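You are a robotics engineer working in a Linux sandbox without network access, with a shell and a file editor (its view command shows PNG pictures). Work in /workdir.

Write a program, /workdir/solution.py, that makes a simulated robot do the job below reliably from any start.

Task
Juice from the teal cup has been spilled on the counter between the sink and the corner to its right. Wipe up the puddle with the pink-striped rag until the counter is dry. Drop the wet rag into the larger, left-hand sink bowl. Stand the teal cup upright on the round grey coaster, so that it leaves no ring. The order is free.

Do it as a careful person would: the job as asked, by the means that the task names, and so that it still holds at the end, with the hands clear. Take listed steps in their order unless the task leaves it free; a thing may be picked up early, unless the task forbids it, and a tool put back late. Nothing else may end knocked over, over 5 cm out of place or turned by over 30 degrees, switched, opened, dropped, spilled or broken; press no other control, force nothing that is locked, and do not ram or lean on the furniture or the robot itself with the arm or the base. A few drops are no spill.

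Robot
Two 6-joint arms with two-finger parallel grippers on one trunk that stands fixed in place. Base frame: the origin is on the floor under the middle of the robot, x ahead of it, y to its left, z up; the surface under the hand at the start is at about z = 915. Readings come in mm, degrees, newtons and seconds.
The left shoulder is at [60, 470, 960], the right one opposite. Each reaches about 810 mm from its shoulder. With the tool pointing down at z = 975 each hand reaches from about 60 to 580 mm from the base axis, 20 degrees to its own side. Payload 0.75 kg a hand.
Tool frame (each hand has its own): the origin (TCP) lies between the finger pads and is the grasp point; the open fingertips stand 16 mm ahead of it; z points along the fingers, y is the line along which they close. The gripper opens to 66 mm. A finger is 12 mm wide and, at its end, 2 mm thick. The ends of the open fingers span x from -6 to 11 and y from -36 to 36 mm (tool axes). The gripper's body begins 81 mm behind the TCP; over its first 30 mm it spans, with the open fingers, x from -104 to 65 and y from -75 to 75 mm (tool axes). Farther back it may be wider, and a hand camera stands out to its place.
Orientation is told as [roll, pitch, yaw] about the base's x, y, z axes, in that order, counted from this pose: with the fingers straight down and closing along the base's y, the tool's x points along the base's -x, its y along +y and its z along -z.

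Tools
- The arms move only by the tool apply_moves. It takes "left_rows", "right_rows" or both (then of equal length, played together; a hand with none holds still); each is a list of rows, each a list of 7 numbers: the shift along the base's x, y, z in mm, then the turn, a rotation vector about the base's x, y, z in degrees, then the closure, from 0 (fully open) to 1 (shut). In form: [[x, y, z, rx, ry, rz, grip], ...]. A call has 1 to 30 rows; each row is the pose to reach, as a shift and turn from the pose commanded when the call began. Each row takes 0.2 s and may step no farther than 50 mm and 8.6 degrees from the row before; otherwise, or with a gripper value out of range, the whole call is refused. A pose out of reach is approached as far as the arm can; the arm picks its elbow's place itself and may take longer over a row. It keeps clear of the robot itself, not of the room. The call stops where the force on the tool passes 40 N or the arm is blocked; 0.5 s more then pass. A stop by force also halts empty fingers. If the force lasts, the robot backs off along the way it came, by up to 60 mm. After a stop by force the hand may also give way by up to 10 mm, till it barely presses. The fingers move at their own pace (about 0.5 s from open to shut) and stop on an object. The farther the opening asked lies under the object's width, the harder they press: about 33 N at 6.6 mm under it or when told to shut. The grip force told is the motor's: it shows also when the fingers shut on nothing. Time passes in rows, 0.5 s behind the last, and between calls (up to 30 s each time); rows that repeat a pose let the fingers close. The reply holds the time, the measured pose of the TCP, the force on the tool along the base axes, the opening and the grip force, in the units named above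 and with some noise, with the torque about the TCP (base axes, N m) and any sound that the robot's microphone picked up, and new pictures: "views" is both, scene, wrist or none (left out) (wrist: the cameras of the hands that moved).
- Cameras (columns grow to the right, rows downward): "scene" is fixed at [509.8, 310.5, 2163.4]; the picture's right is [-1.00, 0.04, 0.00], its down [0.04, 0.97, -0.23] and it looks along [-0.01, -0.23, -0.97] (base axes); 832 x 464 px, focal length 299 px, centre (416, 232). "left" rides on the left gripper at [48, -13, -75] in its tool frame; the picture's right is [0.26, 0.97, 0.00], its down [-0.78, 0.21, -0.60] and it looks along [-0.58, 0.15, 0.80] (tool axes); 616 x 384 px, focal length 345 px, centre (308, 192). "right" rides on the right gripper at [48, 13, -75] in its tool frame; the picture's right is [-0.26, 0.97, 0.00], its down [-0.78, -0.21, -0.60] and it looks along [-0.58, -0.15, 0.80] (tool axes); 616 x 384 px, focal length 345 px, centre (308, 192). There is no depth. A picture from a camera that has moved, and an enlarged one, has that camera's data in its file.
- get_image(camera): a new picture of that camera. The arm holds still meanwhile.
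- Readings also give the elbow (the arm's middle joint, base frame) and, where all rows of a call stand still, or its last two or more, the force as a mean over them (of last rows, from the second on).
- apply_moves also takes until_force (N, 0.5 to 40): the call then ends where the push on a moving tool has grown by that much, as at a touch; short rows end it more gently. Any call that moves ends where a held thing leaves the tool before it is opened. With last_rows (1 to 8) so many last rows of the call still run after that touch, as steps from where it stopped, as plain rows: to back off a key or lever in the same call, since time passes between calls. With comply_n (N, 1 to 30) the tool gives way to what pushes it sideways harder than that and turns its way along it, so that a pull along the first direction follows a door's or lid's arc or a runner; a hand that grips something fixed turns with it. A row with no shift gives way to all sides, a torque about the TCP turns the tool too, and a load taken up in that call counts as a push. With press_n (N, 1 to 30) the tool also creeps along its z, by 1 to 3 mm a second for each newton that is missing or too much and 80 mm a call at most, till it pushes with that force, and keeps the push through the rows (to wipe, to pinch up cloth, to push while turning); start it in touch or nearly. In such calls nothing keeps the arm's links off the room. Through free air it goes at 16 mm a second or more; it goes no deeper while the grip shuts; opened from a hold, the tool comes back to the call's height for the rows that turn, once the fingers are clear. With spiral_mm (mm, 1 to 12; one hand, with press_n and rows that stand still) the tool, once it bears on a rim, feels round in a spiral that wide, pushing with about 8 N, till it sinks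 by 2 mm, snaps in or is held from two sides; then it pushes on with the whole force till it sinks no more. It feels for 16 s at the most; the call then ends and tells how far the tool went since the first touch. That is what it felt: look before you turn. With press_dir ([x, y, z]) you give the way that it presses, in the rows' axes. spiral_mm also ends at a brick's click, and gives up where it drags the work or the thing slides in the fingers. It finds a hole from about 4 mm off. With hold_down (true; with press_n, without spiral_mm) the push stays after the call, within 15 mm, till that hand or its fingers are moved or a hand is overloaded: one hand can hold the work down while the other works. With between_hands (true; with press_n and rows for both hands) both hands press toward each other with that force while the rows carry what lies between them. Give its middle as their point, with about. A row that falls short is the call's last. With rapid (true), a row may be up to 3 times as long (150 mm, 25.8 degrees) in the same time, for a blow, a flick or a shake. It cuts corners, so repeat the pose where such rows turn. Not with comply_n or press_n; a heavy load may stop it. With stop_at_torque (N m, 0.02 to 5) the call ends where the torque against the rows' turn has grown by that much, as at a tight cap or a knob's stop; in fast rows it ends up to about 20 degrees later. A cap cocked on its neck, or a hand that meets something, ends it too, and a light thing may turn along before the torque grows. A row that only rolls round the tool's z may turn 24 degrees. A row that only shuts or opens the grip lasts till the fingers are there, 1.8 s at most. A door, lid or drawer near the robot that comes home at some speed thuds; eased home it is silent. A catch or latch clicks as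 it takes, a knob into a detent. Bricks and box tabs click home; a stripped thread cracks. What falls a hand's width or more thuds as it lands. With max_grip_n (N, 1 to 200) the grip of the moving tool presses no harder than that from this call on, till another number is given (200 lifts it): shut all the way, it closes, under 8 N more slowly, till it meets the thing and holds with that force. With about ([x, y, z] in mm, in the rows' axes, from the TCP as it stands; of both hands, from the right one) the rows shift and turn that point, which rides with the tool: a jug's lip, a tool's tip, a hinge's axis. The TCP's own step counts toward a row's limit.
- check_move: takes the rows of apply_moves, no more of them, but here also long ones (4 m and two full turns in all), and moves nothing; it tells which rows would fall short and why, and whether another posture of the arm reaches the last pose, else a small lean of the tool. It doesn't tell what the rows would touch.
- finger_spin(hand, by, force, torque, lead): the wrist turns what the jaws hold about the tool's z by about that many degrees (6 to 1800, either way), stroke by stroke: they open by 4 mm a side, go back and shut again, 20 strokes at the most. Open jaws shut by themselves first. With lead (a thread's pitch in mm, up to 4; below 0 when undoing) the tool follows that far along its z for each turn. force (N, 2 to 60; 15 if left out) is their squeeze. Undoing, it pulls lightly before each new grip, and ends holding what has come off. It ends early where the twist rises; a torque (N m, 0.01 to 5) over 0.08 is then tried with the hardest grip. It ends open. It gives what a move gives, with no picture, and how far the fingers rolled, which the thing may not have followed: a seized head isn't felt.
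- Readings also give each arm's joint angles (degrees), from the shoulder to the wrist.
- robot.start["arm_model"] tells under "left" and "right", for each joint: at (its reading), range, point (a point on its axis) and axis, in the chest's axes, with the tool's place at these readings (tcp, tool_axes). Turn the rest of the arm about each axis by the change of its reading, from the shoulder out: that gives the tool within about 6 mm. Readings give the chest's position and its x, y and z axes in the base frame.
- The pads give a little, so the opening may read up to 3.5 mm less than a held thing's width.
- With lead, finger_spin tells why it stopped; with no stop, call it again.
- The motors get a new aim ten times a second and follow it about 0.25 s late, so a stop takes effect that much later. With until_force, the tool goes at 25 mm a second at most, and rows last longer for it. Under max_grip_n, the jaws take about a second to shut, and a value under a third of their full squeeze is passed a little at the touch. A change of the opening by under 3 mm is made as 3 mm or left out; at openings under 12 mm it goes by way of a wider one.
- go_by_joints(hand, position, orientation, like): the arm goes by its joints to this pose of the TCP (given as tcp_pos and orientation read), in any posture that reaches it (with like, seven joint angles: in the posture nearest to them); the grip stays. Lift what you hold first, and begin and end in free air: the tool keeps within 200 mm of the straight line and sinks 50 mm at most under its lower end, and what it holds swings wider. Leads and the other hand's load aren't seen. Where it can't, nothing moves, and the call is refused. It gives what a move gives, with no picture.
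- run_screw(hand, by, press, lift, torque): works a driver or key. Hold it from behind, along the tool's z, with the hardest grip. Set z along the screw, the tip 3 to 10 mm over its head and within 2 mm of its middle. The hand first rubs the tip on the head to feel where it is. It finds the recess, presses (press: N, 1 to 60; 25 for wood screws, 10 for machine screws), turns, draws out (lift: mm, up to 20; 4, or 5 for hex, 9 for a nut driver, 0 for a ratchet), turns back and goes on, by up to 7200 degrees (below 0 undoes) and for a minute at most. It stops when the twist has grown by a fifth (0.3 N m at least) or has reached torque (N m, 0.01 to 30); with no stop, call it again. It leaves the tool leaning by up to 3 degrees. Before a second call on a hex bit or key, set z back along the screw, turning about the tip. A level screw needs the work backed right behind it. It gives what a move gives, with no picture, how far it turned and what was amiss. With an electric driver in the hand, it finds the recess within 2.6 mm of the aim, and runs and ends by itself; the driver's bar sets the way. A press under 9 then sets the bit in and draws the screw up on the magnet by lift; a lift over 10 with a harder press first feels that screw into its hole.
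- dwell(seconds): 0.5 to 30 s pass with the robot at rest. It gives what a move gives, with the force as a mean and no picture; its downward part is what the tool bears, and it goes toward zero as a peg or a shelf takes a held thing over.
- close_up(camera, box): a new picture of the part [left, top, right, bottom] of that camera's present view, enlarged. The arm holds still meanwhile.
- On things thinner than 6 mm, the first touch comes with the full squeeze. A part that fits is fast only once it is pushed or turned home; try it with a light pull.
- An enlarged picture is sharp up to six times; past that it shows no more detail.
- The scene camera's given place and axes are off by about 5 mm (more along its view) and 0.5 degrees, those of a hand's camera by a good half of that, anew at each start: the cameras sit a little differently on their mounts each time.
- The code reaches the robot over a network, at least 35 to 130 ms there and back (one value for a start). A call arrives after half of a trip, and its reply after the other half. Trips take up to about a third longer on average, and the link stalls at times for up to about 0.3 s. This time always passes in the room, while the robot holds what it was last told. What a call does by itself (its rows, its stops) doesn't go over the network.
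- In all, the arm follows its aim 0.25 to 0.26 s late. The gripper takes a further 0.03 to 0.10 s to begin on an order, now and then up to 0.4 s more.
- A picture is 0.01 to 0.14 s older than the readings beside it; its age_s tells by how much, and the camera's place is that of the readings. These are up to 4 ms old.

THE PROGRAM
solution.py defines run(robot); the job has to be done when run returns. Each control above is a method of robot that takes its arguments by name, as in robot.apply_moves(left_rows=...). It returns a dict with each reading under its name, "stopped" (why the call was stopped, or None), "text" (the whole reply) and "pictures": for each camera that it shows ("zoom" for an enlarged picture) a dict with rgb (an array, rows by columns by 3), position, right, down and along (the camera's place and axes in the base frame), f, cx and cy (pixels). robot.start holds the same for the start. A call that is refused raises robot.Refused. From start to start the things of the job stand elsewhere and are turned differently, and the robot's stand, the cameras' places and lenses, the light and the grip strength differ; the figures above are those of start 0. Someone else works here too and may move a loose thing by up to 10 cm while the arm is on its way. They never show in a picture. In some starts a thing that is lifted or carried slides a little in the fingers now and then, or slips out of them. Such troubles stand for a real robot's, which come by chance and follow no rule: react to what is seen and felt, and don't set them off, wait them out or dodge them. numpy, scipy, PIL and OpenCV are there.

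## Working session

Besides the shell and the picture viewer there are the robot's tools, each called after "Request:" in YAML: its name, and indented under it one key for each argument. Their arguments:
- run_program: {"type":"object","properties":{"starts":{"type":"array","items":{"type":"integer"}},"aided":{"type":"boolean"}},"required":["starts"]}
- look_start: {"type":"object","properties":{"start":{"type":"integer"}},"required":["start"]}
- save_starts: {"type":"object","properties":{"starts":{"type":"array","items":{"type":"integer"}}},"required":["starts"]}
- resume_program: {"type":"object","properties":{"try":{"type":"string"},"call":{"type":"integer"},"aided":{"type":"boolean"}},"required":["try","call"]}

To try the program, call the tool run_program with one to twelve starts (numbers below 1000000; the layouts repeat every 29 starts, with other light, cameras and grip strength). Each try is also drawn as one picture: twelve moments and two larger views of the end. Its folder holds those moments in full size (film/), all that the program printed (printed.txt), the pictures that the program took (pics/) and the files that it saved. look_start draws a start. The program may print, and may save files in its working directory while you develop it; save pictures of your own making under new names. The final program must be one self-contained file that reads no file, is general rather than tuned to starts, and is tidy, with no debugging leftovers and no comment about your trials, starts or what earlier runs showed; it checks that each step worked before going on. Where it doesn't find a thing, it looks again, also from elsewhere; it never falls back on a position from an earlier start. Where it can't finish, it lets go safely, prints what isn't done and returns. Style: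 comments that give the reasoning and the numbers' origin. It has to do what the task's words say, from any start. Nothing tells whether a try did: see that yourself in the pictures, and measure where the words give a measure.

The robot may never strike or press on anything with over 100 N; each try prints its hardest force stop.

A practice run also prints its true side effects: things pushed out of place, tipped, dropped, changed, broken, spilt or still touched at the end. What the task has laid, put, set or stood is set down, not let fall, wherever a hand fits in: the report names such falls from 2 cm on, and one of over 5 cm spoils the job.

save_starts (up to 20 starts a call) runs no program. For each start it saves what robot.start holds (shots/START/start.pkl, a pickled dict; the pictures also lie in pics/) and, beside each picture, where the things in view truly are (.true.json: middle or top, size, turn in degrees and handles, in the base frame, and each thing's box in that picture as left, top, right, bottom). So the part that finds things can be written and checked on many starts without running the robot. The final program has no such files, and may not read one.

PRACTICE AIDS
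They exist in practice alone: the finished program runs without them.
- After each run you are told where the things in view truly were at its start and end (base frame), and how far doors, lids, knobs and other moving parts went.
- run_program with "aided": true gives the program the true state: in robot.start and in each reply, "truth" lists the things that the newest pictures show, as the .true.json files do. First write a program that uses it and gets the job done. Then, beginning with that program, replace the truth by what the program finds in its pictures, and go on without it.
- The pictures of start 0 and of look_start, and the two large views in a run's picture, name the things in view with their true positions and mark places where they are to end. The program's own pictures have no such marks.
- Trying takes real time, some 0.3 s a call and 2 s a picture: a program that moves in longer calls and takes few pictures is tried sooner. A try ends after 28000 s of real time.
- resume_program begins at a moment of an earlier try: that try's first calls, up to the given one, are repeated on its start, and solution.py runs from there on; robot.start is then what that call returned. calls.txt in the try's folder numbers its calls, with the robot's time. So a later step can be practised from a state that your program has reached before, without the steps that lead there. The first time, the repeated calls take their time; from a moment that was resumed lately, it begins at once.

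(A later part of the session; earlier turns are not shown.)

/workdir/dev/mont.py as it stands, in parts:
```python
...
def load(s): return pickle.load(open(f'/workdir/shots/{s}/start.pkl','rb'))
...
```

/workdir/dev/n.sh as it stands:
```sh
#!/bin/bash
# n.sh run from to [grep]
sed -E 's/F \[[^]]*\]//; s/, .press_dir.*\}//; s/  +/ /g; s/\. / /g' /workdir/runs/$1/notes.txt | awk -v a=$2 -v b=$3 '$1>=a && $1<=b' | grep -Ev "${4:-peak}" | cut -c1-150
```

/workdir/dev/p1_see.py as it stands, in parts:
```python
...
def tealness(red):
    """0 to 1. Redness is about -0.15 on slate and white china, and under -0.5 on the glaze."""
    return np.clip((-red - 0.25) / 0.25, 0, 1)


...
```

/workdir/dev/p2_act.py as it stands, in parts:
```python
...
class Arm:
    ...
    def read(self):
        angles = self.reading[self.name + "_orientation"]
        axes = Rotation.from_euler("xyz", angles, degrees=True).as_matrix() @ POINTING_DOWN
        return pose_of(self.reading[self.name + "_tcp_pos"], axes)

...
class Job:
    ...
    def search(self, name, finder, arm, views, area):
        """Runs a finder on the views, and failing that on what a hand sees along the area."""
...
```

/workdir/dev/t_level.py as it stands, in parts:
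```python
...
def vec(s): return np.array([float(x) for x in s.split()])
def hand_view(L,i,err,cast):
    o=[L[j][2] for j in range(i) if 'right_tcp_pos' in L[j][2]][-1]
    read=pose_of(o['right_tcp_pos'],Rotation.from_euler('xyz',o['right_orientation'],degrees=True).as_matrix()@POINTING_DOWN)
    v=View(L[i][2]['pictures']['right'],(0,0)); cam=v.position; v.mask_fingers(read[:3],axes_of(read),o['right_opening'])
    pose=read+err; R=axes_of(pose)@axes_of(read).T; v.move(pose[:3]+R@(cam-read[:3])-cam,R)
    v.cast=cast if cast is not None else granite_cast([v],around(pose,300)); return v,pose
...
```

```bash
cd /workdir && sed -n 288,432p dev/p2_act.py
```

```text
        points = outline_of(pose) - self.cup
        beside = np.linalg.norm(points[:, :2], axis=1) - CUP_RADIUS
        return max(20 - np.maximum(beside, points[:, 2] - CUP_HEIGHT).min(), 0)

    # ---------------------------------------------------------------------- the cup

    @staticmethod
    def wall_pose(foot, yaw, lean):
        """The hand astride the wall of a cup at this place; the cup is too wide to span.

        The cup is on the side away from the camera, which so keeps half of the rim in view.
        The hand leans only about the line along which it closes, so the cup stays upright.
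        """
        # The middle of the pads is 2.5 mm off the TCP.
        place = foot + (CUP_RADIUS - CUP_WALL / 2) * heading(yaw + 90) + 2.5 * heading(yaw)
        return pose_at(place + (CUP_HEIGHT - GRIP_DEPTH) * UP, yaw, lean, yaw)

    def awkwardness(self, pose):
        """A cost, in mm, of a pose on the cup's wall. Leaning, the camera sees the rim badly."""
        return (20 * max(self.right.stretch(raised(pose, 25)) - REACH, 0)
                + 3 * self.crowding(pose) + 0.15 * abs(pose[5]) + 2 * np.linalg.norm(pose[3:5]))

    def choose_grasp(self):
        """Yaw and lean of the best grasp; 55 degrees keep the fingers off the handle."""
        grasps = [(yaw, lean) for yaw in range(-90, 121, 10) for lean in range(0, 31, 3)
                  if abs(wrap(yaw + 90 - self.handle_azimuth)) > 55]
        return min(grasps, key=lambda grasp: self.awkwardness(self.wall_pose(self.cup, *grasp)))

    def look_at_cup(self, must_see=True):
        """Measures the cup anew with the hand's camera; tells how far it is from where it was."""
        view = self.right.look(self.chart)
        cup = find_cup([view], around(self.cup, 150 if must_see else 70), self.cup[2])
        self.rim_seen = cup is not None
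        note('hand sees cup', cup)  # DEV
        if cup is None:
            if must_see:
                raise Mishap("the cup is no longer where it was")
            return 0.0
        moved, self.cup = apart(cup, self.cup), cup
        self.handle = 0.5 * self.handle + handle_votes(view, cup)
        return moved

    def take_cup(self):
        """Grips the cup's wall and returns the grasp."""
        arm = self.right
        # From 50 mm short of the cup and 90 mm over it, it shows whole between the open fingers.
        arm.move(arm.reaching(self.cup + [-50, 0, CUP_HEIGHT + 90], 0.0), grip=0.0)
        self.look_at_cup()
        for _ in range(ATTEMPTS):
            # Opened to 46 mm, the inner finger clears the far wall. Someone may move the cup,
            # so the hand goes down only where it is seen to stay.
            grasp = self.choose_grasp()
            arm.move(arm.leaning(raised(self.wall_pose(self.cup, *grasp), HOVER)), grip=0.3)
            if self.look_at_cup() > 5:
                continue
            over_rim = raised(self.wall_pose(self.cup, *grasp), GRIP_DEPTH + FINGER_TIP + 15)
            arm.settle(arm.leaning(over_rim), 5.0, 6.0)
            if self.look_at_cup() < 5:
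                break
            arm.move(arm.leaning(raised(over_rim, 25)))
        else:
            raise Mishap("the cup doesn't stay in place")
        pose = self.wall_pose(self.cup, *grasp)
        note('grasp', grasp)  # DEV
        arm.move(pose, step=15.0)
        arm.settle(pose, 3.0)
        # From so low the fingers may hide the rim; their opening tells whether they have it.
        if self.look_at_cup(must_see=False) > 12:
            raise Mishap("the cup has moved under the hand")
        arm.move(grip=1.0, wait=4)
        if not (arm.holds and arm.opening < 12):
            raise Mishap("the fingers didn't close on the cup's wall")
        self.look_at_cup(must_see=False)                # the pads turn it a little as they close
        return grasp

    def choose_turn(self, grasp):
        """By how much to turn the held cup, so that its handle ends out of the rag's way."""
        yaw, lean = grasp

        def cost(new_yaw):
            bar = self.coaster + HANDLE_BAR * heading(self.handle_azimuth + new_yaw - yaw)
            # The wiping hand takes 50 mm, and the rag trails as far again.
            in_the_way = 0 if self.wet is None else max(100 - distance_to(self.wet, bar), 0)
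            return (self.awkwardness(self.wall_pose(self.coaster, new_yaw, lean))
                    + 0.3 * abs(new_yaw - yaw) + 2 * in_the_way)

        return min(range(-120, 121, 10), key=cost) - yaw

    def carrying_pose(self, foot, degrees=0.0):
        """The pose that takes the held cup from where it was last seen to a place, turned."""
        pose, rotation = self.right.pose, turn(degrees * UP)
        return np.r_[foot + rotation @ (pose[:3] - self.cup), rotation[:2, :2] @ pose[3:5],
                     pose[5] + degrees]

    def carry_cup(self, grasp):
        """Carries the held cup low over the counter and stands it on the coaster's middle."""
        arm, level = self.right, COUNTER + COASTER_HEIGHT + CARRY_HEIGHT
        hang, stations = self.cup - arm.pose[:3], [self.cup]
        if apart(self.cup, self.coaster) > 120:
            stations.append(self.coaster + 100 * heading(azimuth(self.cup - self.coaster)))
        for pose in [self.carrying_pose(at(station, level)) for station in stations]:
            arm.move(pose, step=15.0)
            arm.settle(pose, 15.0)

        # A cup that hangs lower would shove the coaster, so it is checked just short of it.
        # Held fast, the rim is seen within 3 mm of its place in the hand.
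        self.cup = arm.pose[:3] + hang
        self.look_at_cup(must_see=self.rim_seen)
        note('slide', apart(self.cup - arm.pose[:3], hang))  # DEV
        if apart(self.cup - arm.pose[:3], hang) > 4.5:
            raise Mishap("the cup has slid in the fingers")

        goal = self.carrying_pose(self.coaster, self.choose_turn(grasp))
        arm.move(raised(goal, CARRY_HEIGHT), step=20.0)
        for _ in range(3):
            if not arm.holds:
                raise Mishap("the cup has slipped out of the fingers")
            arm.look(self.chart)
            arm.settle(raised(goal, arm.pose[2] - goal[2]), 2.0, 10.0)      # sideways only
            arm.touch_down(SET_FORCE)
            # Standing, the cup has its rim at a known level, however it hung before.
            self.cup = self.coaster
            if self.look_at_cup(must_see=False) < CENTRED / 2:
                return
            goal = self.carrying_pose(self.coaster)
            arm.settle(raised(arm.pose, 12), 15.0)
        arm.touch_down(SET_FORCE)

    def release_cup(self):
        """Opens the hand half, as the cup's inside allows, and draws the fingers out upwards."""
        arm = self.right
        arm.move(grip=0.5, wait=3)
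        clear = COUNTER + COASTER_HEIGHT + CUP_HEIGHT + FINGER_TIP + 35
        arm.move(arm.leaning(raised(arm.pose, max(clear - arm.pose[2], 0))), step=20.0)

    def place_cup(self):
        """One go at the cup. Tells whether it was seen to stand on the coaster."""
        self.locate_cup()
        if self.cup_placed:
            return True
        try:
            self.carry_cup(self.take_cup())
        except Mishap:
            if self.right.holds:
                self.right.touch_down(SET_FORCE)
```

```bash
cd /workdir && ls runs | tail -12; ls runs/013_start91; dev/n.sh 013_start91 0 75
```

```text
011_start54
011_start55
012_start58
012_start62
012_start64
012_start67
012_start78
013_start107
013_start110
013_start87
013_start91
013_start96
calls.txt
film
film.png
log.pkl
notes.txt
pics
printed.txt
solution.py
1 3.4 left 14 goal [ 60 229.8 1149.9 0 0 -60 ] at [ 61.7 235.1 1151.1 0.3 -0.4 -59.7] open 66.00 
2 5.5 right 8 goal [ 60 -230.2 1149.9 0 0 60 ] at [ 60.5 -228.1 1146.3 -1 0.3 59.4] open 66.00 
5 5.5 found sink [600 568 915.] 1
5 5.5 found puddle [ 520.1 -304.7 915 ] 1833
7 5.5 found upright cup [ 545 -537.5 915 ] 1
8 5.5 found coaster [ 383 -346.5 921 ] 1
8 5.5 cup [ 544.5 -538 915 ] coaster [ 383 -346.5 921 ] off 250.51 handle -60.00
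9 10.6 right 16 goal [ 494.5 -538 1090 0 0 0 ] at [ 493.4 -536.4 1092.9 0.9 -0.3 0.7] open 66.00 
10 10.6 right look 57 error [ 6.5 6.7 -5.1 3.4 -1.5 -1.6]
10 10.6 hand sees cup [ 544.5 -538 915 ]
11 11.8 right 2 goal [ 547 -502.8 1052 0 0 0 ] at [ 544.1 -503.6 1054.5 0.9 -0 -0 ] open 45.90 
12 11.8 right look 28 error [ 8.9 6.2 -4.1 3.5 -0.4 -2.3]
12 11.8 hand sees cup [ 545 -536.5 915 ]
13 13.2 right 3 goal [ 547.5 -501.2 1031 0 0 0 ] at [ 552.2 -504.2 1021 -0 1.2 -0.1] open 45.90 
14 14.1 right 2 goal [ 547.5 -501.2 1031 0 0 0 ] at [ 548.5 -501 1025.1 -0.2 0.4 0 ] open 45.90 
15 14.1 right look 17 error [ 9.9 7.1 -3.6 3.5 0.1 -2.5]
15 14.1 hand sees cup [ 545.5 -536.5 915 ]
15 14.1 grasp (0, 0)
16 15.7 right 4 goal [ 548 -501.2 982 0 0 0 ] at [ 546 -499.9 980.2 -0.2 0.2 0.2] open 45.90 
17 15.7 right look 40 error [ 9.5 6.5 -3.6 3.5 0.1 -2.5]
17 15.7 hand sees cup [ 546 -536.5 915 ]
18 17.5 right 4 goal [ 546.6 -501.2 981.1 -0.1 0.1 0.1] at [ 545.5 -500.5 979.9 -0.1 0.2 0.3] open 3.60 
19 17.5 right look None error [ 9.5 6.5 -3.6 3.5 0.1 -2.5]
19 17.5 hand sees cup None
20 18.6 right 2 goal [ 545.5 -500.5 999.9 -0.1 0.2 0.3] at [ 543.6 -500.1 991.4 0.1 1 0.1] open 3.60 
21 19.4 right 1 goal [ 545.5 -500.5 999.9 -0.1 0.2 0.3] at [ 546.4 -500.4 997.8 -0.1 0.3 0.5] open 3.60 
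21 19.4 INJECT cup
22 21.1 right 6 goal [ 497 -443.4 998.8 -0.1 0.3 0.4] at [ 500 -445.3 1007.5 -0.4 -0.4 0.6] open 3.60 
23 22.3 right 2 goal [ 498.5 -444.4 1003.2 -0.2 -0.1 0.5] at [ 499.1 -445.1 1009.1 -0.5 -0.5 0.5] open 19.80 
24 24.0 right 6 goal [ 447.6 -386.4 999.9 -0.1 0.2 0.3] at [ 449.8 -388 1008.8 -0.7 -1 0.1] open 3.30 
25 24.8 right 1 goal [ 447.6 -386.4 999.9 -0.1 0.2 0.3] at [ 449.2 -387.1 1009.3 -0.2 -1.3 0.1] open 3.30 
26 25.6 right 1 goal [ 447.6 -386.4 999.9 -0.1 0.2 0.3] at [ 448.4 -386.4 1008.7 0.1 -1.6 0.3] open 3.30 
27 26.4 right 1 goal [ 447.6 -386.4 999.9 -0.1 0.2 0.3] at [ 448.3 -386.3 1008.8 0.3 -1.6 0.4] open 3.30 
28 27.1 right 1 goal [ 447.6 -386.4 999.9 -0.1 0.2 0.3] at [ 447.3 -386 1008 0.4 -1.1 0.3] open 3.60 
29 27.9 right 1 goal [ 447.6 -386.4 999.9 -0.1 0.2 0.3] at [ 446.8 -386.7 1002.2 -0.1 0.2 -0 ] open 3.90 
30 27.9 right look 9 error [ 8 9.1 -3.6 3.5 0.1 -2.5]
30 27.9 hand sees cup None
30 27.9 slide 3.05
31 29.6 right 5 goal [ 381 -307.9 999.9 -0.1 0.2 -0 ] at [ 387.1 -319.5 986.3 -2.3 2.1 -0.3] open 10.50 
32 29.6 right look None error [ 8 9.1 -3.6 3.5 0.1 -2.5]
33 30.8 right 2 goal [ 381 -307.9 986.3 -0.1 0.2 -0 ] at [ 381.5 -310.2 986.6 -0.6 0.3 -0.4] open 10.50 
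34 31.5 right 1 goal [ 381 -307.9 986.3 -0.1 0.2 -0 ] at [ 381.6 -309.9 986.6 -0.4 0 -0.3] open 10.50 
35 32.3 right 1 goal [ 381 -307.9 986.3 -0.1 0.2 -0 ] at [ 381.6 -309.7 986.6 -0.3 0 -0 ] open 10.50 
36 33.8 right 5 goal [ 381.3 -308.8 986.5 -0.2 0.1 -0 ] at [ 373.6 -299.5 988.4 1.1 1.9 0.8] open 10.20 {'press_n': 3.0 
37 33.8 right look None error [ 8 9.1 -3.6 3.5 0.1 -2.5]
37 33.8 hand sees cup [ 367 -325 921.]
38 35.0 right 2 goal [ 373.6 -299.5 1000.4 1.1 1.9 0.8] at [ 369 -296.1 994 1.4 3.2 0.8] open 8.10 
39 35.7 right 1 goal [ 373.6 -299.5 1000.4 1.1 1.9 0.8] at [ 370.1 -295.2 996.3 1.4 3 0.4] open 7.50 
40 36.5 right 1 goal [ 373.6 -299.5 1000.4 1.1 1.9 0.8] at [ 372.9 -297.2 998.3 1.1 2.4 0.6] open 6.90 
41 36.5 right look 5 error [ 5.2 9.4 -3.6 3.5 0.1 -2.5]
42 38.0 right 4 goal [ 389.6 -321 998.3 1.1 1.9 0.8] at [ 389.3 -318.7 1007.8 2.1 0.6 1.5] open 3.60 
43 38.9 right 1 goal [ 389.6 -321 998.3 1.1 1.9 0.8] at [ 391.8 -319.9 1007.8 1.9 0.2 1.3] open 3.30 
44 39.8 right 1 goal [ 389.6 -321 998.3 1.1 1.9 0.8] at [ 392.2 -318.9 1007.2 1.7 0.2 1 ] open 3.60 
45 40.5 right 1 goal [ 389.6 -321 998.3 1.1 1.9 0.8] at [ 392.3 -317 1005.6 2.2 0.5 1.1] open 3.90 
46 41.5 right 1 goal [ 389.6 -321 998.3 1.1 1.9 0.8] at [ 392.3 -316.7 1005.3 2.1 0.4 1 ] open 3.90 stopped in row 1 (right hand): the force on the to
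47 43.0 right 5 goal [ 392.3 -316.7 1005.3 2.1 0.4 1 ] at [ 393.2 -316.7 1005 2.1 0.1 1 ] open 3.90 {'press_n': 3.0 
48 44.4 right 3 goal [ 393.2 -316.7 1005 2.1 0.1 1 ] at [ 392.7 -315.7 1004.8 2.4 0.2 0.9] open 33.00 
49 45.5 right 3 goal [ 392.7 -315.7 1057 2.4 0.2 0.9] at [ 392.3 -315.9 1045.4 1.8 1.6 0.9] open 33.00 
50 48.5 right 12 goal [ 60 -230.2 1149.9 0 0 60 ] at [ 60.7 -231.6 1154.6 0.9 -0.3 59.6] open 66.00 
52 48.5 found upright cup [ 409 -354.5 915 ] 1
53 48.5 found coaster [ 351.5 -294.5 921 ] 1
53 48.5 cup [ 409.5 -355 915 ] coaster [ 351.5 -294.5 921 ] off 83.81 handle -65.00
54 51.9 right 10 goal [ 359.5 -355 1090 0 0 0 ] at [ 353.3 -356 1092 0.1 0.1 0.8] open 66.00 
55 51.9 right look 193 error [ 4.7 10.8 -5.2 3.5 0.4 -2 ]
55 51.9 hand sees cup [ 408.5 -353.5 915 ]
56 53.4 right 3 goal [ 411 -318.2 1052 0 0 0 ] at [ 411 -320.1 1053.1 0.1 0.1 -0.1] open 45.90 
57 53.4 right look 65 error [ 6.1 10.6 -4.9 3 0.6 -2.8]
57 53.4 hand sees cup [ 408.5 -351.5 915 ]
58 54.8 right 3 goal [ 411 -316.2 1031 0 0 0 ] at [ 414.3 -314.9 1033.8 0.1 -0.6 -0.4] open 45.90 
59 54.8 right look 51 error [ 6.1 10.3 -3.1 3.1 0.8 -2.9]
59 54.8 hand sees cup [ 407 -352 915.]
59 54.8 grasp (0, 0)
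60 56.4 right 4 goal [ 409.5 -316.8 982 0 0 0 ] at [ 410.8 -314.5 983.4 0.2 -0.3 -0.1] open 45.90 
61 56.4 right look 22 error [ 4.5 9 -1.6 3.5 0.8 -3.3]
61 56.4 hand sees cup [ 406 -353 915.]
62 58.2 right 4 goal [ 408.5 -316.9 982.7 0.5 -0.2 -0.4] at [ 409.1 -315.3 981.7 0.7 -0.4 -0.5] open 4.20 
63 58.2 right look None error [ 4.5 9 -1.6 3.5 0.8 -3.3]
63 58.2 hand sees cup [ 402.5 -350 915 ]
64 59.3 right 2 goal [ 409.1 -315.3 1001.7 0.7 -0.4 -0.5] at [ 407 -316.1 991.4 0.1 0.8 -0.5] open 3.90 
65 60.3 right 2 goal [ 409.1 -315.3 1001.7 0.7 -0.4 -0.5] at [ 409.3 -314.7 996.2 0.3 0.4 -0.3] open 3.90 
66 61.0 right 1 goal [ 409.1 -315.3 1001.7 0.7 -0.4 -0.5] at [ 409.5 -314.6 999.1 0.4 0.3 -0.3] open 3.90 
67 61.0 right look 6 error [ 5.6 8.1 -1.7 3.5 0.8 -3.2]
67 61.0 hand sees cup [ 404.4 -350.3 932.4]
67 61.0 slide 0.40
68 62.6 right 4 goal [ 357.7 -259.7 1001.7 0.4 0.3 -0.3] at [ 362.3 -258.9 1008.3 0.5 -0.6 -0.3] open 3.90 
69 62.6 right look None error [ 5.6 8.1 -1.7 3.5 0.8 -3.2]
70 63.5 right 1 goal [ 357.7 -259.7 1008.3 0.4 0.3 -0.3] at [ 357.9 -259.4 1008.8 0.5 0.2 -0.4] open 3.90 
71 65.2 right 5 goal [ 357.8 -259.5 1008.5 0.5 0.2 -0.3] at [ 356 -260.7 1002.4 0.4 0.4 -0.4] open 3.90 {'press_n': 3.0 
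72 66.8 right 5 goal [ 356 -260.7 1002.4 0.4 0.4 -0.4] at [ 355.9 -260.7 997.3 0.5 0.2 -0.3] open 3.90 {'press_n': 3.0 
73 68.3 right 5 goal [ 355.9 -260.7 997.3 0.5 0.2 -0.3] at [ 355.8 -260.9 991.9 0.7 -0 -0.3] open 3.90 {'press_n': 3.0 
74 69.9 right 5 goal [ 355.8 -260.9 991.9 0.7 -0 -0.3] at [ 355.4 -261.2 987.2 0.8 -0.2 -0.4] open 3.90 {'press_n': 3.0 
75 71.4 right 5 goal [ 355.4 -261.2 987.2 0.8 -0.2 -0.4] at [ 355.4 -261.2 987.2 1 -0.3 -0.4] open 3.90 {'press_n': 3.0 
```

```bash
cd /workdir && cat dev/p1_see.py
```

```text
"""Wipe up the juice, drop the rag into the large sink bowl, stand the cup on the coaster.

The right arm moves the cup and wipes. It cannot reach the large bowl, so it hands the rag
to the left arm in the air.

All places are told in the frame of the scene camera (mm, degrees). That frame is off the
base frame by a centimetre or two, and the hands are off their readings by some degrees. So
before fine work a hand finds its own true pose, by matching the granite's speckles in its
camera with those in the scene camera.
"""
from contextlib import suppress
from functools import partial

import cv2
import numpy as np
from scipy.optimize import least_squares
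from scipy.spatial import KDTree
from scipy.spatial.transform import Rotation

# The kitchen's things, as measured in pictures of them.
COUNTER = 915.0
CUP_RADIUS, CUP_WALL, CUP_HEIGHT = 37.0, 3.5, 85.0
HANDLE_BAR = 68.0                   # from the cup's axis to the middle of the handle's outer bar
HANDLE_SPAN = (23.0, 67.0)          # heights of the handle's lower and upper bar
COASTER_RADIUS, COASTER_HEIGHT = 45.0, 6.0
# Bowls: middle (from the large bowl's middle), half sizes, corner radius, level of the floor.
LARGE_BOWL = ((0.0, 0.0), (211.0, 207.0), 125.0, 685.0)
SMALL_BOWL = ((-27.0, -375.0), (185.0, 141.0), 90.0, 725.0)

# Where to search: the counter within reach of the right arm, and of the left arm.
RIGHT_AREA = ((180.0, -800.0), (760.0, 160.0))
LEFT_AREA = ((220.0, -120.0), (950.0, 950.0))

# The gripper, from its description.
FINGER_TIP = 16.0                   # the fingertips stand this far ahead of the TCP
UP = np.array([0.0, 0.0, 1.0])


# ------------------------------------------------------------------------------ geometry

def turn(vector):
    """The matrix of a rotation vector in degrees."""
    return Rotation.from_rotvec(np.asarray(vector, float), degrees=True).as_matrix()


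def heading(degrees):
    """The level unit vector of an azimuth."""
    return np.array([np.cos(np.radians(degrees)), np.sin(np.radians(degrees)), 0.0])


def azimuth(vector):
    return np.degrees(np.arctan2(vector[1], vector[0]))


def wrap(degrees):
    return (degrees + 180.0) % 360.0 - 180.0


def at(place, z):
    return np.array([place[0], place[1], z], float)


def apart(a, b):
    """The distance of two places as seen from above."""
    return float(np.hypot(a[0] - b[0], a[1] - b[1]))


def around(place, radius):
    """The square area round a place."""
    return np.asarray(place[:2]) - radius, np.asarray(place[:2]) + radius


def distance_to(cells, points):
    """For each point the level distance to the nearest of the cells."""
    return KDTree(cells[:, :2]).query(points[..., :2])[0]


def outside(places, bowls=(LARGE_BOWL, SMALL_BOWL)):
    """Distance from the bowls' edges, below 0 inside; places count from the large bowl's middle."""
    def distance(middle, half, radius, _):
        q = np.abs(places[..., :2] - middle) - (np.array(half) - radius)
        return np.linalg.norm(np.maximum(q, 0), axis=-1) + np.minimum(q.max(axis=-1), 0) - radius

    return np.min([distance(*bowl) for bowl in bowls], axis=0)


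# ------------------------------------------------------------------------------ pictures

class View:
    """A picture with its camera.

    Colours are kept as logarithms, in which exposure and colour cast are mere offsets.
    The cast is the granite's own log(R/G) and log(G/B) in this camera.
    """

    def __init__(self, picture, cast):
        rgb = np.asarray(picture["rgb"], np.float32)
        red, green, blue = np.moveaxis(np.log(rgb + 6.0), 2, 0)     # +6 quiets the grain in black
        self.rgb = rgb
        self.logs = np.dstack([(red + green + blue) / 3, red - green, green - blue])
        self.free = np.ones(rgb.shape[:2], np.uint8)                # not covered by the fingers
        self.cast = np.asarray(cast, np.float32)
        self.position = np.array(picture["position"], float)
        self.axes = np.array([picture["right"], picture["down"], picture["along"]], float)
        self.f = float(picture["f"])
        self.centre = np.array([picture["cx"], picture["cy"]]) - 0.5

    def project(self, points, error=np.zeros(6)):
        """Pixels of points, with the camera shifted and turned by error."""
        local = (np.asarray(points, float) - self.position - error[:3]) @ turn(error[3:])
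        local = local @ self.axes.T
        return self.centre + self.f * local[..., :2] / np.maximum(local[..., 2:], 1.0)

    def move(self, shift, rotation):
        self.position = self.position + shift
        self.axes = self.axes @ rotation.T

    def carry_to(self, point, z):
        """Where the line of sight through a point meets the level z."""
        ray = np.asarray(point, float) - self.position
        return self.position + ray * ((z - self.position[2]) / ray[..., 2:])

    def mask_fingers(self, tcp, axes, opening):
        """Each finger is a wedge that widens from its tip till it leaves the picture."""
        for side in (-1, 1):
            near, far = side * (opening / 2 - 3), side * (opening / 2 + 24)
            tip = [(x, y, FINGER_TIP + 2) for x in (-9, 14) for y in (near, near + side * 8)]
            root = [(x, y, -35) for x in (-16, 24) for y in (near, far)]
            tip, root = (self.project(tcp + np.array(p) @ axes.T) for p in (tip, root))
            outline = np.vstack([tip, root, root + 4 * (root - tip.mean(axis=0))])
            cv2.fillConvexPoly(self.free, cv2.convexHull(outline.astype(np.int32)), 0)

    def sample(self, points, step=0.0):
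        """Light, redness and yellowness (over the granite's) at points, and which are seen."""
        pixels = self.project(points).astype(np.float32)
        u, v = pixels[..., 0], pixels[..., 1]
        distance = np.linalg.norm(points.reshape(-1, 3).mean(axis=0) - self.position)
        sigma = 0.4 * step * self.f / distance      # averages the pixels that one step spans
        logs = cv2.GaussianBlur(self.logs, (0, 0), sigma) if sigma > 0.4 else self.logs
        values = cv2.remap(logs, u, v, cv2.INTER_LINEAR, borderMode=cv2.BORDER_REPLICATE)
        values[..., 1:] -= self.cast
        return values, cv2.remap(self.free, u, v, cv2.INTER_NEAREST) > 0


class Plan:
    """Views redrawn from straight above, true to scale on the level z; rows run along x."""

    def __init__(self, views, area, z, step):
        self.low, self.z, self.step = np.asarray(area[0], float), z, step
        x, y = np.meshgrid(*(np.arange(a, b, step) for a, b in zip(*area)), indexing="ij")
        self.points = np.dstack([x, y, np.full_like(x, z)])
        values = np.zeros(x.shape + (3,), np.float32)
        self.seen = np.zeros(x.shape, bool)
        for view in views:
            new, seen = view.sample(self.points, step)
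            # Beyond 65 degrees from the vertical a pixel covers too much of the counter.
            ray = self.points - view.position
            seen &= ~self.seen & (np.hypot(ray[..., 0], ray[..., 1]) < -2.15 * ray[..., 2])
            values[seen] = new[seen]
            self.seen |= seen
        self.light, self.red, self.yellow = np.moveaxis(values, 2, 0)
        self.warm = self.red + self.yellow      # juice +0.5, granite 0 +- 0.15, slate -0.27
        self.pink = self.red - self.yellow      # the rag's stripes +0.45, granite 0 +- 0.07
        self.stone = self.seen & (np.abs(self.red) < 0.13) & (np.abs(self.pink) < 0.2)

    def blur(self, values, mm, where=None):
        """A Gaussian mean over the cells that are seen (or over those given)."""
        weight = (self.seen if where is None else where).astype(np.float32)
        total, count = (cv2.GaussianBlur(a, (0, 0), mm / self.step)
                        for a in (values.astype(np.float32) * weight, weight))
        return total / (count + 1e-4)

    def ring_mean(self, values, inner, outer):
        """For each cell the mean on a ring round it; unseen cells count as 0."""
        n = int(outer / self.step) + 1
        radius = self.step * np.hypot(*np.mgrid[-n:n + 1, -n:n + 1])
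        ring = np.clip(np.minimum(radius - inner, outer - radius) / self.step + 0.5, 0, 1)
        return cv2.filter2D((values * self.seen).astype(np.float32), -1, ring / ring.sum(),
                            borderType=cv2.BORDER_CONSTANT)

    def morph(self, values, operation, mm):
        n = int(mm / self.step) | 1
        disc = cv2.getStructuringElement(cv2.MORPH_ELLIPSE, (n, n))
        return cv2.morphologyEx(values.astype(np.float32), operation, disc)

    def peak(self, score):
        index = np.unravel_index(np.argmax(score), score.shape)
        return self.points[index].copy(), float(score[index])

    def within(self, place, radius):
        return np.linalg.norm(self.points[..., :2] - place[:2], axis=-1) < radius

    def speckles(self):
        """The granite's pattern, freed from shading and grain; sharp edges are clipped."""
        return np.clip(self.blur(self.light, 1.5) - self.blur(self.light, 7.5), -0.3, 0.3) * self.seen


def granite_cast(views, area):
    """Granite fills most of the area's brighter part, so it gives the median colour."""
    plan = Plan(views, area, COUNTER, 6.0)
    if plan.seen.sum() < 100:
        return views[0].cast
    bright = plan.seen & (plan.light > np.percentile(plan.light[plan.seen], 35))
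    return views[0].cast + [np.median(plan.red[bright]), np.median(plan.yellow[bright])]


# ------------------------------------------------------------------------------ the hand's true pose

def match_patches(view, chart, size, reach):
    """Pairs of places: where the view shows a patch of speckles, and where the chart has it."""
    area = chart.low, chart.points[-1, -1, :2] + chart.step / 2
    plan = Plan([view], area, COUNTER, chart.step)
    half, slack = int(size / 2 / plan.step), int(reach / plan.step)
    mine, theirs = plan.speckles(), np.pad(chart.speckles(), slack)
    shown, true = [], []
    for i in range(half, mine.shape[0] - half, half * 2 // 3):
        for j in range(half, mine.shape[1] - half, half * 2 // 3):
            patch = np.s_[i - half:i + half + 1, j - half:j + half + 1]
            if not plan.seen[patch].all() or np.std(plan.pink[patch]) > 0.1:
                continue                                        # hidden, or a coloured thing
            window = theirs[i - half:i + half + 2 * slack + 1, j - half:j + half + 2 * slack + 1]
            fit = cv2.matchTemplate(window, mine[patch], cv2.TM_CCOEFF_NORMED)
            _, best, _, (b, a) = cv2.minMaxLoc(fit)
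            if best < 0.6 or not (0 < a < 2 * slack and 0 < b < 2 * slack):
                continue
            lines = fit[a - 1:a + 2, b], fit[a, b - 1:b + 2]    # a parabola's top on each axis
            fine = [(p - r) / (2 * (p - 2 * q + r) - 1e-9) for p, q, r in lines]
            offset = (np.array([a, b]) + fine - slack) * plan.step
            shown.append(plan.points[i, j])
            true.append(plan.points[i, j] + at(offset, 0.0))
    return np.reshape(shown, (-1, 3)), np.reshape(true, (-1, 3))


def register(view, chart):
    """Moves the view's camera to where it truly is. Returns the matched places, or None."""
    before = view.position, view.axes
    # A patch of 42 mm holds a dozen speckles. A reach of 54 mm covers the scene camera's error
    # and 6 degrees at the hand; the second pass refines.
    for reach in (54.0, 9.0):
        shown, places = match_patches(view, chart, 42.0, reach)
        pixels, agree = view.project(shown), None
        if len(pixels) >= 15:
            _, agree = cv2.findHomography(pixels, places[:, :2], cv2.RANSAC, 2.5)
        if agree is None or agree.sum() < max(15, 0.4 * len(pixels)):
            view.position, view.axes = before
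            return None
        pixels, places = pixels[agree.ravel() > 0], places[agree.ravel() > 0]
        # The weak pull towards no error (10 mm, 3 degrees) steadies a fit on few patches.
        error = least_squares(
            lambda e: np.r_[(view.project(places, e) - pixels).ravel(), e[:3] / 10, e[3:] / 3],
            np.zeros(6), loss="soft_l1").x
        view.move(error[:3], turn(error[3:]))
    return places


def register_shift(view, chart):
    """As register, for a nearly known camera that sees little granite: it is only shifted."""
    shown, places = match_patches(view, chart, 27.0, 12.0)
    if len(places) < 5:
        return None
    shift = np.median(places - shown, axis=0)
    agree = np.linalg.norm(places - shown - shift, axis=1) < 2.0
    if agree.sum() < max(5, 0.6 * len(agree)):
        return None
    view.move(shift, np.eye(3))
    return places[agree]


# ------------------------------------------------------------------------------ finding things

def tealness(red):
    """0 to 1. Redness is about -0.15 on slate and white china, and under -0.5 on the glaze."""
    return np.clip((-red - 0.25) / 0.25, 0, 1)


def find_cup(views, area, foot=COUNTER):
    """The middle of the upright cup's foot, from its teal rim round a pale inside."""
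    inner = CUP_RADIUS - CUP_WALL
    for step in (1.5, 0.5):
        plan = Plan(views, area, foot + CUP_HEIGHT, step)
        teal = tealness(plan.red)
        shows = plan.ring_mean(plan.seen, inner, CUP_RADIUS)    # the fingers may hide half of it
        rim, score = plan.peak((plan.ring_mean(teal, inner, CUP_RADIUS)
                                - plan.ring_mean(teal, inner - 5.5, inner - 1.5))
                               / np.maximum(shows, 0.55))
        area = around(rim, CUP_RADIUS + 8)
    # A whole rim gives 0.5 to 0.7, the bare outline of the cup's side under 0.2.
    return at(rim, foot) if score > 0.3 else None


def behind_cup(view, points, cup, margin):
    """Which points lie within the outline of the cup's body in this view."""
    hidden = np.zeros(points.shape[:-1], bool)
    for height in np.linspace(0, CUP_HEIGHT, 9):
        through = view.carry_to(points, cup[2] + height)
        hidden |= np.linalg.norm(through[..., :2] - cup[:2], axis=-1) < CUP_RADIUS + margin
    return hidden


HANDLE_AZIMUTHS = np.arange(-180.0, 180.0, 5.0)


def handle_votes(view, cup):
    """For each azimuth: above 0 if the handle is seen there, below if not, 0 if it is hidden."""
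    loop = [(r, z) for r in np.linspace(CUP_RADIUS + 8, HANDLE_BAR - 5, 5) for z in HANDLE_SPAN]
    loop += [(HANDLE_BAR, z) for z in np.linspace(HANDLE_SPAN[0] + 6, HANDLE_SPAN[1] - 6, 7)]
    points = np.array([[cup + r * heading(a) + z * UP for r, z in loop] for a in HANDLE_AZIMUTHS])
    values, seen = view.sample(points, 2.0)
    seen &= ~behind_cup(view, points, cup, 3.0)
    return ((2 * tealness(values[..., 1]) - 1) * seen).mean(axis=1)


def find_coaster(views, area, cup):
    """The middle of the coaster's top: a disc of slate with a sharp edge and granite round it.

    The cup hides part of it when it stands on it or near it; that part counts for nothing.
    """
    def mean(inner, outer, least):
        """The mean of what shows of a ring; it is weakened where less than least shows."""
        shows = plan.ring_mean(plan.seen, inner, outer)
        return plan.ring_mean(slate, inner, outer) / np.maximum(shows, least)

    r = COASTER_RADIUS
    for step in (1.5, 0.5):
        plan = Plan(views, area, COUNTER + COASTER_HEIGHT, step)
        red = plan.blur(plan.red, 1.2)
        # Where the glaze blurs into the granite, it looks like slate; so 2 mm round it go too.
        plan.seen &= (~behind_cup(views[0], plan.points, cup, 1.5)
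                      & (plan.morph(red < -0.35, cv2.MORPH_DILATE, 4.0) == 0))
        slate = np.clip((-0.07 - red) / 0.05, -1, 1)            # slate is -0.13, granite 0
        edge = (mean(r - 5, r - 0.5, 0.3) - mean(r + 0.5, r + 5, 0.4)) / 2
        middle, score = plan.peak(edge + np.minimum(mean(0, r - 1, 0.1), -mean(r + 1, r + 13, 0.5)))
        area = around(middle, r + 18)
    # The coaster gives 1.1 to 1.9; glare and the cup's glow on the granite give less than 0.9.
    return middle if score > 0.9 else None


def juice_in(plan):
    return plan.seen & (plan.blur(plan.warm, 1.5) > 0.33) & (plan.blur(plan.pink, 1.5) < 0.12)


def find_puddle(views, area):
    """The places that the puddle covers: an orange patch with granite all round it."""
    plan = Plan(views, area, COUNTER, 1.5)
    juice = plan.morph(juice_in(plan), cv2.MORPH_OPEN, 4.0)
    # Wooden fronts are as orange as juice, but they go on beyond a puddle's size.
    middle, score = plan.peak(plan.ring_mean(juice, 0, 35) - 2 * plan.ring_mean(juice, 60, 85)
                              - np.maximum(0.6 - plan.ring_mean(plan.stone, 60, 85), 0))
    if score < 0.2:
        return None
    # Closing bridges the white glints on the juice.
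    _, labels = cv2.connectedComponents(plan.morph(juice, cv2.MORPH_CLOSE, 12.0).astype(np.uint8))
    label = np.bincount(labels[plan.within(middle, 35) & (labels > 0)]).argmax()
    return plan.points[(labels == label) & plan.within(middle, 75)]


def sharp_spots(view):
    """The pixels of a strongly enlarged picture that have sharp edges or glints, as drops do.

    Granite is blurred at that scale: its finest detail is the camera's grain, plus less than
    a fifth of its detail at 3.5 times that size. Drops have over three times as much.
    """
    def detail(size):
        smooth = [cv2.GaussianBlur(view.logs[..., 0], (0, 0), size * s) for s in (0.7, 1.22, 1.58)]
        return np.sqrt(cv2.GaussianBlur((smooth[0] - 2 * smooth[1] + smooth[2]) ** 2, (0, 0), 1.5))

    fine = detail(1.0)
    grain = cv2.medianBlur(cv2.resize(fine, None, fx=1 / 8, fy=1 / 8, interpolation=cv2.INTER_AREA), 5)
    grain = cv2.resize(grain, fine.shape[::-1])
    return fine > 3.2 * np.hypot(grain, 0.2 * detail(3.5)) + 1e-4


def find_wet(view, puddle, cup):
    """The places where juice or drops are left, on the puddle's site and 30 mm round it."""
    plan = Plan([view], (puddle.min(axis=0)[:2] - 30, puddle.max(axis=0)[:2] + 30), COUNTER, 1.0)
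    u, v = np.moveaxis(view.project(plan.points).astype(np.float32), 2, 0)
    drops = cv2.remap(sharp_spots(view).astype(np.uint8), u, v, cv2.INTER_NEAREST) > 0
    # The granite's brown speckles are nearly as warm as juice, but darker by 0.5 or more.
    shade = plan.light - np.median(plan.light[plan.seen])
    juice = juice_in(plan) & (plan.blur(plan.warm + shade / 4, 1.5) > 0.3)
    wet = drops | (plan.morph(juice, cv2.MORPH_OPEN, 8.0) > 0)
    if cup is not None:
        wet &= ~behind_cup(view, plan.points, cup, 12.0)
    return plan.points[wet & plan.seen & (distance_to(puddle, plan.points) < 30)]


def rag_in(plan):
    """The cells on the rag: narrow pink stripes on a pale ground, some 25 mm apart."""
    pink = plan.blur(plan.pink, 1.5) * plan.seen
    light = plan.light - np.median(plan.light[plan.seen])
    # The red lids in the rack are redder than the stripes, the wooden doors darker.
    stripes = ((plan.morph(pink, cv2.MORPH_TOPHAT, 24.0) > 0.15) & (pink > 0.24)
               & (plan.morph(plan.red, cv2.MORPH_DILATE, 9.0) < 0.65) & (light > -0.5))
    cloth = plan.morph(plan.morph(stripes, cv2.MORPH_CLOSE, 36.0), cv2.MORPH_OPEN, 20.0)
    return (cloth > 0) & plan.seen


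def find_rag(views, area, z=COUNTER + 6):
    """The places that the rag covers, as if it lay on the level z."""
    plan = Plan(views, area, z, 2.0)
    if not plan.seen.any():
        return None
    count, labels = cv2.connectedComponents(rag_in(plan).astype(np.uint8))
    if count < 2:
        return None
    cells = plan.points[labels == 1 + np.bincount(labels.ravel())[1:].argmax()]
    # Spread out it covers 250 square cm; crumpled and half hidden, a tenth of that.
    return cells if len(cells) * plan.step ** 2 > 1500 else None


def find_sink(views, area):
    """The middle of the large bowl, by fitting the outline of both bowls to the picture's edges.

    Slopes are complex numbers here. Their product scores an edge from darker steel out to
    brighter granite; its square scores any edge along the outline, as where the steel glares.
    """
    plan = Plan(views, area, COUNTER, 4.0)
    n = int(540 / plan.step)
    distance = outside(np.moveaxis(np.mgrid[-n:n + 1, -n:n + 1] * plan.step, 0, 2))
    line = np.exp(-(distance / 5) ** 2)
    outward, edge = (np.dstack(np.gradient(values, plan.step)) @ [1, 1j]
                     for values in (distance, plan.blur(plan.light, 4.0)))
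    edge *= plan.morph(plan.seen, cv2.MORPH_ERODE, 30.0) / np.hypot(np.abs(edge), 0.012)
    score = sum(cv2.filter2D(part(edge ** power), -1, part(outward ** power) * line / line.sum(),
                             borderType=cv2.BORDER_CONSTANT)
                for power in (1, 2) for part in (np.real, np.imag))
    middle, best = plan.peak(score)
    # The true place gives 0.7 to 1.2, the counter's other edges less than 0.6.
    return middle if best > 0.6 else None
```

```bash
cd /workdir && cat dev/pic.py dev/t_slide.py; python dev/pic.py 013_start91 3 0.8 17 19 30 32 37 67
```

```text
# usage: pic.py run cols scale idx...   (idx into log.pkl)
import sys,pickle; sys.path.insert(0,'/workdir/dev')
from mont import *
L=pickle.load(open(f'/workdir/runs/{sys.argv[1]}/log.pkl','rb')); sc=float(sys.argv[3]); ims=[]
for i in map(int,sys.argv[4:]):
    for n,p in L[i][2].get('pictures',{}).items(): ims.append(lab(cv2.resize(p['rgb'],None,fx=sc,fy=sc,interpolation=cv2.INTER_AREA),f'{i} {n}'))
Image.fromarray(grid(ims,int(sys.argv[2]))).save('/workdir/dev/a.png')
from t_level import *
o=[];z=[]
for d in sorted(glob.glob('/workdir/runs/01[012]_start*')):
    L=pickle.load(open(d+'/log.pkl','rb')); T=open(d+'/notes.txt').read().split('\n'); cast=None; held=None; pinch=False; ez=0
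    for n,l in enumerate(T):
        m=re.search(r'^(\d+) \S+ right look (\w+) error \[(.*?)\]',l)
        if m:
            i,err=int(m.group(1)),vec(m.group(3)); ez=err[2]
            if cast is None: cast=hand_view(L,i,err,None)[0].cast
            op=[L[j][2] for j in range(i) if 'right_opening' in L[j][2]][-1]['right_opening']
            if op>12: held=None; continue
            v,pose=hand_view(L,i,err,cast)
            if held is None:
                s=[x for x in T[n+1:n+5] if 'hand sees cup' in x]; s=re.search(r'\[(.*?)\]',s[0]) if s else None
                held=axes_of(pose).T@(vec(s.group(1))-pose[:3]) if s else False
            elif held is not False and held is not True:
                e=pose[:3]+axes_of(pose)@held; c=find_cup([v],around(e,70),e[2]); o.append(f"{d[-2:]}:{'-' if c is None else round(apart(c,e),1)}"); held=True
        if ' pinch ' in l and not pinch:
            pinch=True; s=[x for x in T[n:n+9] if 'press_n' in x and 'open 6' in x[:-20]]
            if s: p=vec(re.search(r' at \[(.*?)\]',s[-1]).group(1)); z.append((round(p[2]),round(p[2]-ez)))
print(' '.join(o)); print(z)
```

View /workdir/dev/a.png

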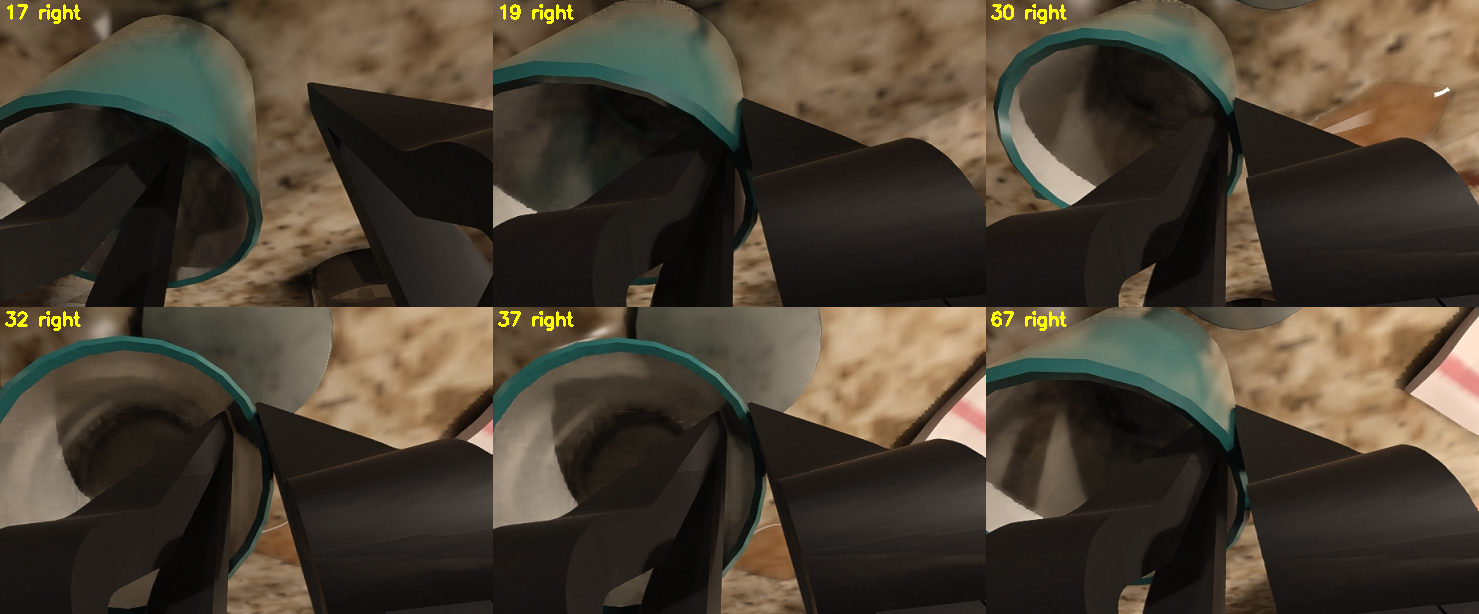

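```bash
cd /workdir && cat dev/t_level.py | head -40
```

```text
import sys,glob,re,pickle
exec(open('/workdir/dev/p1_see.py').read()+''.join(l for l in open('/workdir/dev/p2_act.py') if not l.rstrip().endswith('# DEV')))
np.set_printoptions(precision=1,suppress=True)
def vec(s): return np.array([float(x) for x in s.split()])
def hand_view(L,i,err,cast):
    o=[L[j][2] for j in range(i) if 'right_tcp_pos' in L[j][2]][-1]
    read=pose_of(o['right_tcp_pos'],Rotation.from_euler('xyz',o['right_orientation'],degrees=True).as_matrix()@POINTING_DOWN)
    v=View(L[i][2]['pictures']['right'],(0,0)); cam=v.position; v.mask_fingers(read[:3],axes_of(read),o['right_opening'])
    pose=read+err; R=axes_of(pose)@axes_of(read).T; v.move(pose[:3]+R@(cam-read[:3])-cam,R)
    v.cast=cast if cast is not None else granite_cast([v],around(pose,300)); return v,pose
def rimfit(v,c):
    best=[]
    inner=CUP_RADIUS-CUP_WALL
    for dz in range(-24,13,2):
        plan=Plan([v],around(c,62),c[2]+CUP_HEIGHT+dz,0.5); teal=tealness(plan.red); shows=plan.ring_mean(plan.seen,inner,CUP_RADIUS)
        rim,s=plan.peak((plan.ring_mean(teal,inner,CUP_RADIUS)-plan.ring_mean(teal,inner-5.5,inner-1.5))/np.maximum(shows,0.55)); best.append((s,dz,rim))
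    return max(best,key=lambda b:b[0]),[b for b in best if b[1]==0][0]
if __name__=='__main__':
  A=[];B=[]
  for d in sorted(glob.glob(f'/workdir/runs/{sys.argv[1]}_start*')):
    L=pickle.load(open(d+'/log.pkl','rb')); cast=None; last=None
    for l in open(d+'/notes.txt'):
        m=re.search(r'^(\d+) \S+ right look (\w+) error \[(.*?)\]',l)
        if m:
            i,err=int(m.group(1)),vec(m.group(3))
            if cast is None: cast=hand_view(L,i,err,None)[0].cast
        m=re.search(r'hand sees cup \[(.*?)\]',l)
        if m: last=(i,err,vec(m.group(1)))
        m=re.search(r'\d cup \[(.*?)\] coaster \[(.*?)\]',l)
        if m and last is not None and apart(last[2],vec(m.group(1)))<15:
            c=vec(m.group(1)); v,pose=hand_view(L,last[0],last[1],cast); b,z=rimfit(v,last[2]); R=turn(-pose[5]*UP)
            A.append((R@(z[2]-c))[:2]); B.append((R@(b[2]-c))[:2])
            print(d[-2:],last[0],'ez %.0f'%last[1][2],'fixed %.2f'%z[0],A[-1],'fit %.2f'%b[0],b[1],B[-1]); last=None
  print(np.mean(A,0),np.std(A,0),np.mean(B,0),np.std(B,0))
```

```bash
cd /workdir && cat > dev/t_slide2.py <<'EOF'
from t_level import *
def edge(v):
    t=cv2.GaussianBlur(tealness(v.logs[...,1]-v.cast[0]).astype(np.float32),(0,0),3.0)
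    return np.dstack(np.gradient(t)).astype(np.float32)
def same(a,b,n):
    r=cv2.matchTemplate(edge(b),edge(a)[n:-n,n:-n],cv2.TM_CCORR_NORMED); _,best,_,(x,y)=cv2.minMaxLoc(r); return best,x-n,y-n
for d in sorted(glob.glob('/workdir/runs/01[0123]_start*')):
    L=pickle.load(open(d+'/log.pkl','rb')); T=open(d+'/notes.txt').read().split('\n'); cast=None; ref=None; out=[]
    for n,l in enumerate(T):
        m=re.search(r'^(\d+) \S+ right look (\w+) error \[(.*?)\]',l)
        if ' pinch ' in l: break
        if 'INJECT' in l: out.append('INJ')
        mm=re.search(r'right \d+ goal.* open ([\d.]+)',l)
        if mm and ref is not None and 7<float(mm.group(1))<25: out.append('op%s'%mm.group(1))
        if m:
            i,err=int(m.group(1)),vec(m.group(3))
            if cast is None: cast=hand_view(L,i,err,None)[0].cast
            op=[L[j][2] for j in range(i) if 'right_opening' in L[j][2]][-1]['right_opening']
            if op>15: 
                if ref is not None: out.append('|')
                ref=None; continue
            v,pose=hand_view(L,i,err,cast)
            if ref is None: ref=v
            else: out.append('%d:%.2f(%d,%d)'%(i,*same(ref,v,15)))
    print(d.split('/')[-1][1:3]+d.split('start')[1].rjust(4),*out)
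EOF
cd dev && python t_slide2.py
```

```text
10   0 60:0.52(-2,-12) 65:0.51(-1,-11) | 88:0.97(0,-1) 92:0.96(0,0) | 115:0.85(0,-1) 119:0.85(0,-1) 122:0.85(0,-1) 124:0.84(0,-1) 127:0.83(0,-1) 131:0.83(-1,-2) | op13.00 153:0.31(15,-15) 158:0.30(15,-15) 161:0.29(15,-15) 166:0.30(15,-15)
10   2 24:0.91(0,1) 28:0.89(0,1) |
10  24 29:0.69(1,-1) 33:0.66(0,-1) |
10   7 25:0.78(0,1) 31:0.76(-1,1) 34:0.77(-1,1) 39:0.76(0,1) |
11  29 25:0.70(0,0) 31:0.68(1,0) | 52:0.86(0,-1) 58:0.97(0,-1) |
11  31 23:0.81(3,1) 28:0.78(3,1) 31:0.78(3,1) 38:0.76(3,1) | 61:0.89(0,1) 67:0.90(0,0) 70:0.89(0,0) 77:0.92(0,0) |
11  33 24:0.83(1,0) 30:0.83(1,0) | 52:0.87(-1,0) 58:0.86(-1,0) | 80:0.50(11,-14) 86:0.49(11,-15) 89:0.50(12,-15) 95:0.52(10,-15) | 116:0.95(0,1) 123:0.91(-1,1) |
11  40 28:0.07(-11,-15) | 53:0.89(0,-1) 59:0.90(0,0) |
11  42 23:0.86(0,0) 32:0.85(0,0) | 53:0.94(0,0) 59:0.92(0,0) | 80:0.89(-2,-4) 86:0.95(-1,-1) |
11  43 26:0.74(-1,1) 32:0.76(-1,1) |
11  44 29:0.81(0,-3) 36:0.79(0,-3) |
11  47 23:0.87(0,1) 30:0.80(0,2) 33:0.84(0,2) 41:0.82(0,3) 44:0.82(0,2) 51:0.74(1,5) | 72:0.92(0,1) 77:0.72(2,-2) |
11  52 28:0.86(0,0) 35:0.84(0,0) | 58:0.87(0,1) 64:0.84(0,1) |
11  53 34:0.90(0,0) 41:0.93(0,1) 44:0.94(0,1) 52:0.92(0,1) |
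11  54 26:0.75(-1,-1) 32:0.74(-1,-1) |
11  55 26:0.61(0,-2) 32:0.62(1,-2) 35:0.62(1,-2) 42:0.63(1,-2) | 63:0.90(0,0) 69:0.96(0,0) |
12  58 INJ | 46:0.82(0,0) 53:0.81(0,0) 56:0.80(0,1) 59:0.82(0,1) 62:0.83(0,1) 71:0.82(-1,0) | 100:0.93(0,-1) 108:0.92(0,1) 111:0.83(0,1) 114:0.80(0,1) 117:0.80(0,2) 126:0.75(1,2) | 155:0.90(0,-1) 163:0.95(0,0) 166:0.94(0,0) 169:0.91(0,0) 172:0.90(0,0) 181:0.90(0,1) | 205:0.94(0,0) 211:0.93(0,1) |
12  62 INJ op9.90 | 46:0.30(15,-14) 53:0.31(15,-15) 56:0.31(15,-15) 62:0.32(15,-14) | 83:0.93(0,0) 90:0.92(1,2) | 111:0.97(0,0) 118:0.93(0,2) |
12  64 INJ | 47:0.68(0,2) 53:0.56(1,6) |
12  67 INJ |
12  78 INJ |
13 107 INJ op19.40 24:0.21(13,-15) | 52:0.91(0,-1) 54:0.75(0,-1) 61:0.82(0,2)
13 110 INJ op19.60 | 54:0.96(0,0) 56:0.87(0,0) 62:0.83(0,1)
13  87 INJ op19.60 24:0.20(-5,-15) | 46:0.94(0,0) 48:0.82(-1,0) 54:0.85(0,1) 57:0.81(-1,0) 59:0.81(-1,0) 62:0.82(-1,0) 71:0.84(0,2) | 93:0.98(0,0) 95:0.92(0,0) 102:0.91(0,0)
13  91 INJ op19.80 30:0.14(0,-15) op10.50 32:0.26(11,-15) op10.50 op10.50 op10.50 op10.20 37:0.25(11,-15) op8.10 op7.50 41:0.11(4,-15) | 67:0.91(1,-3) 69:0.73(1,-3) 76:0.72(2,-4) 79:0.72(2,-4) 85:0.70(2,-4)
13  96 INJ op19.50 27:0.11(0,-15) | 47:0.95(-1,-2) 49:0.74(0,-3) 55:0.78(0,-1) 58:0.80(0,-2) 64:0.77(1,-1) 67:0.76(0,-1) 73:0.76(0,0)
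```

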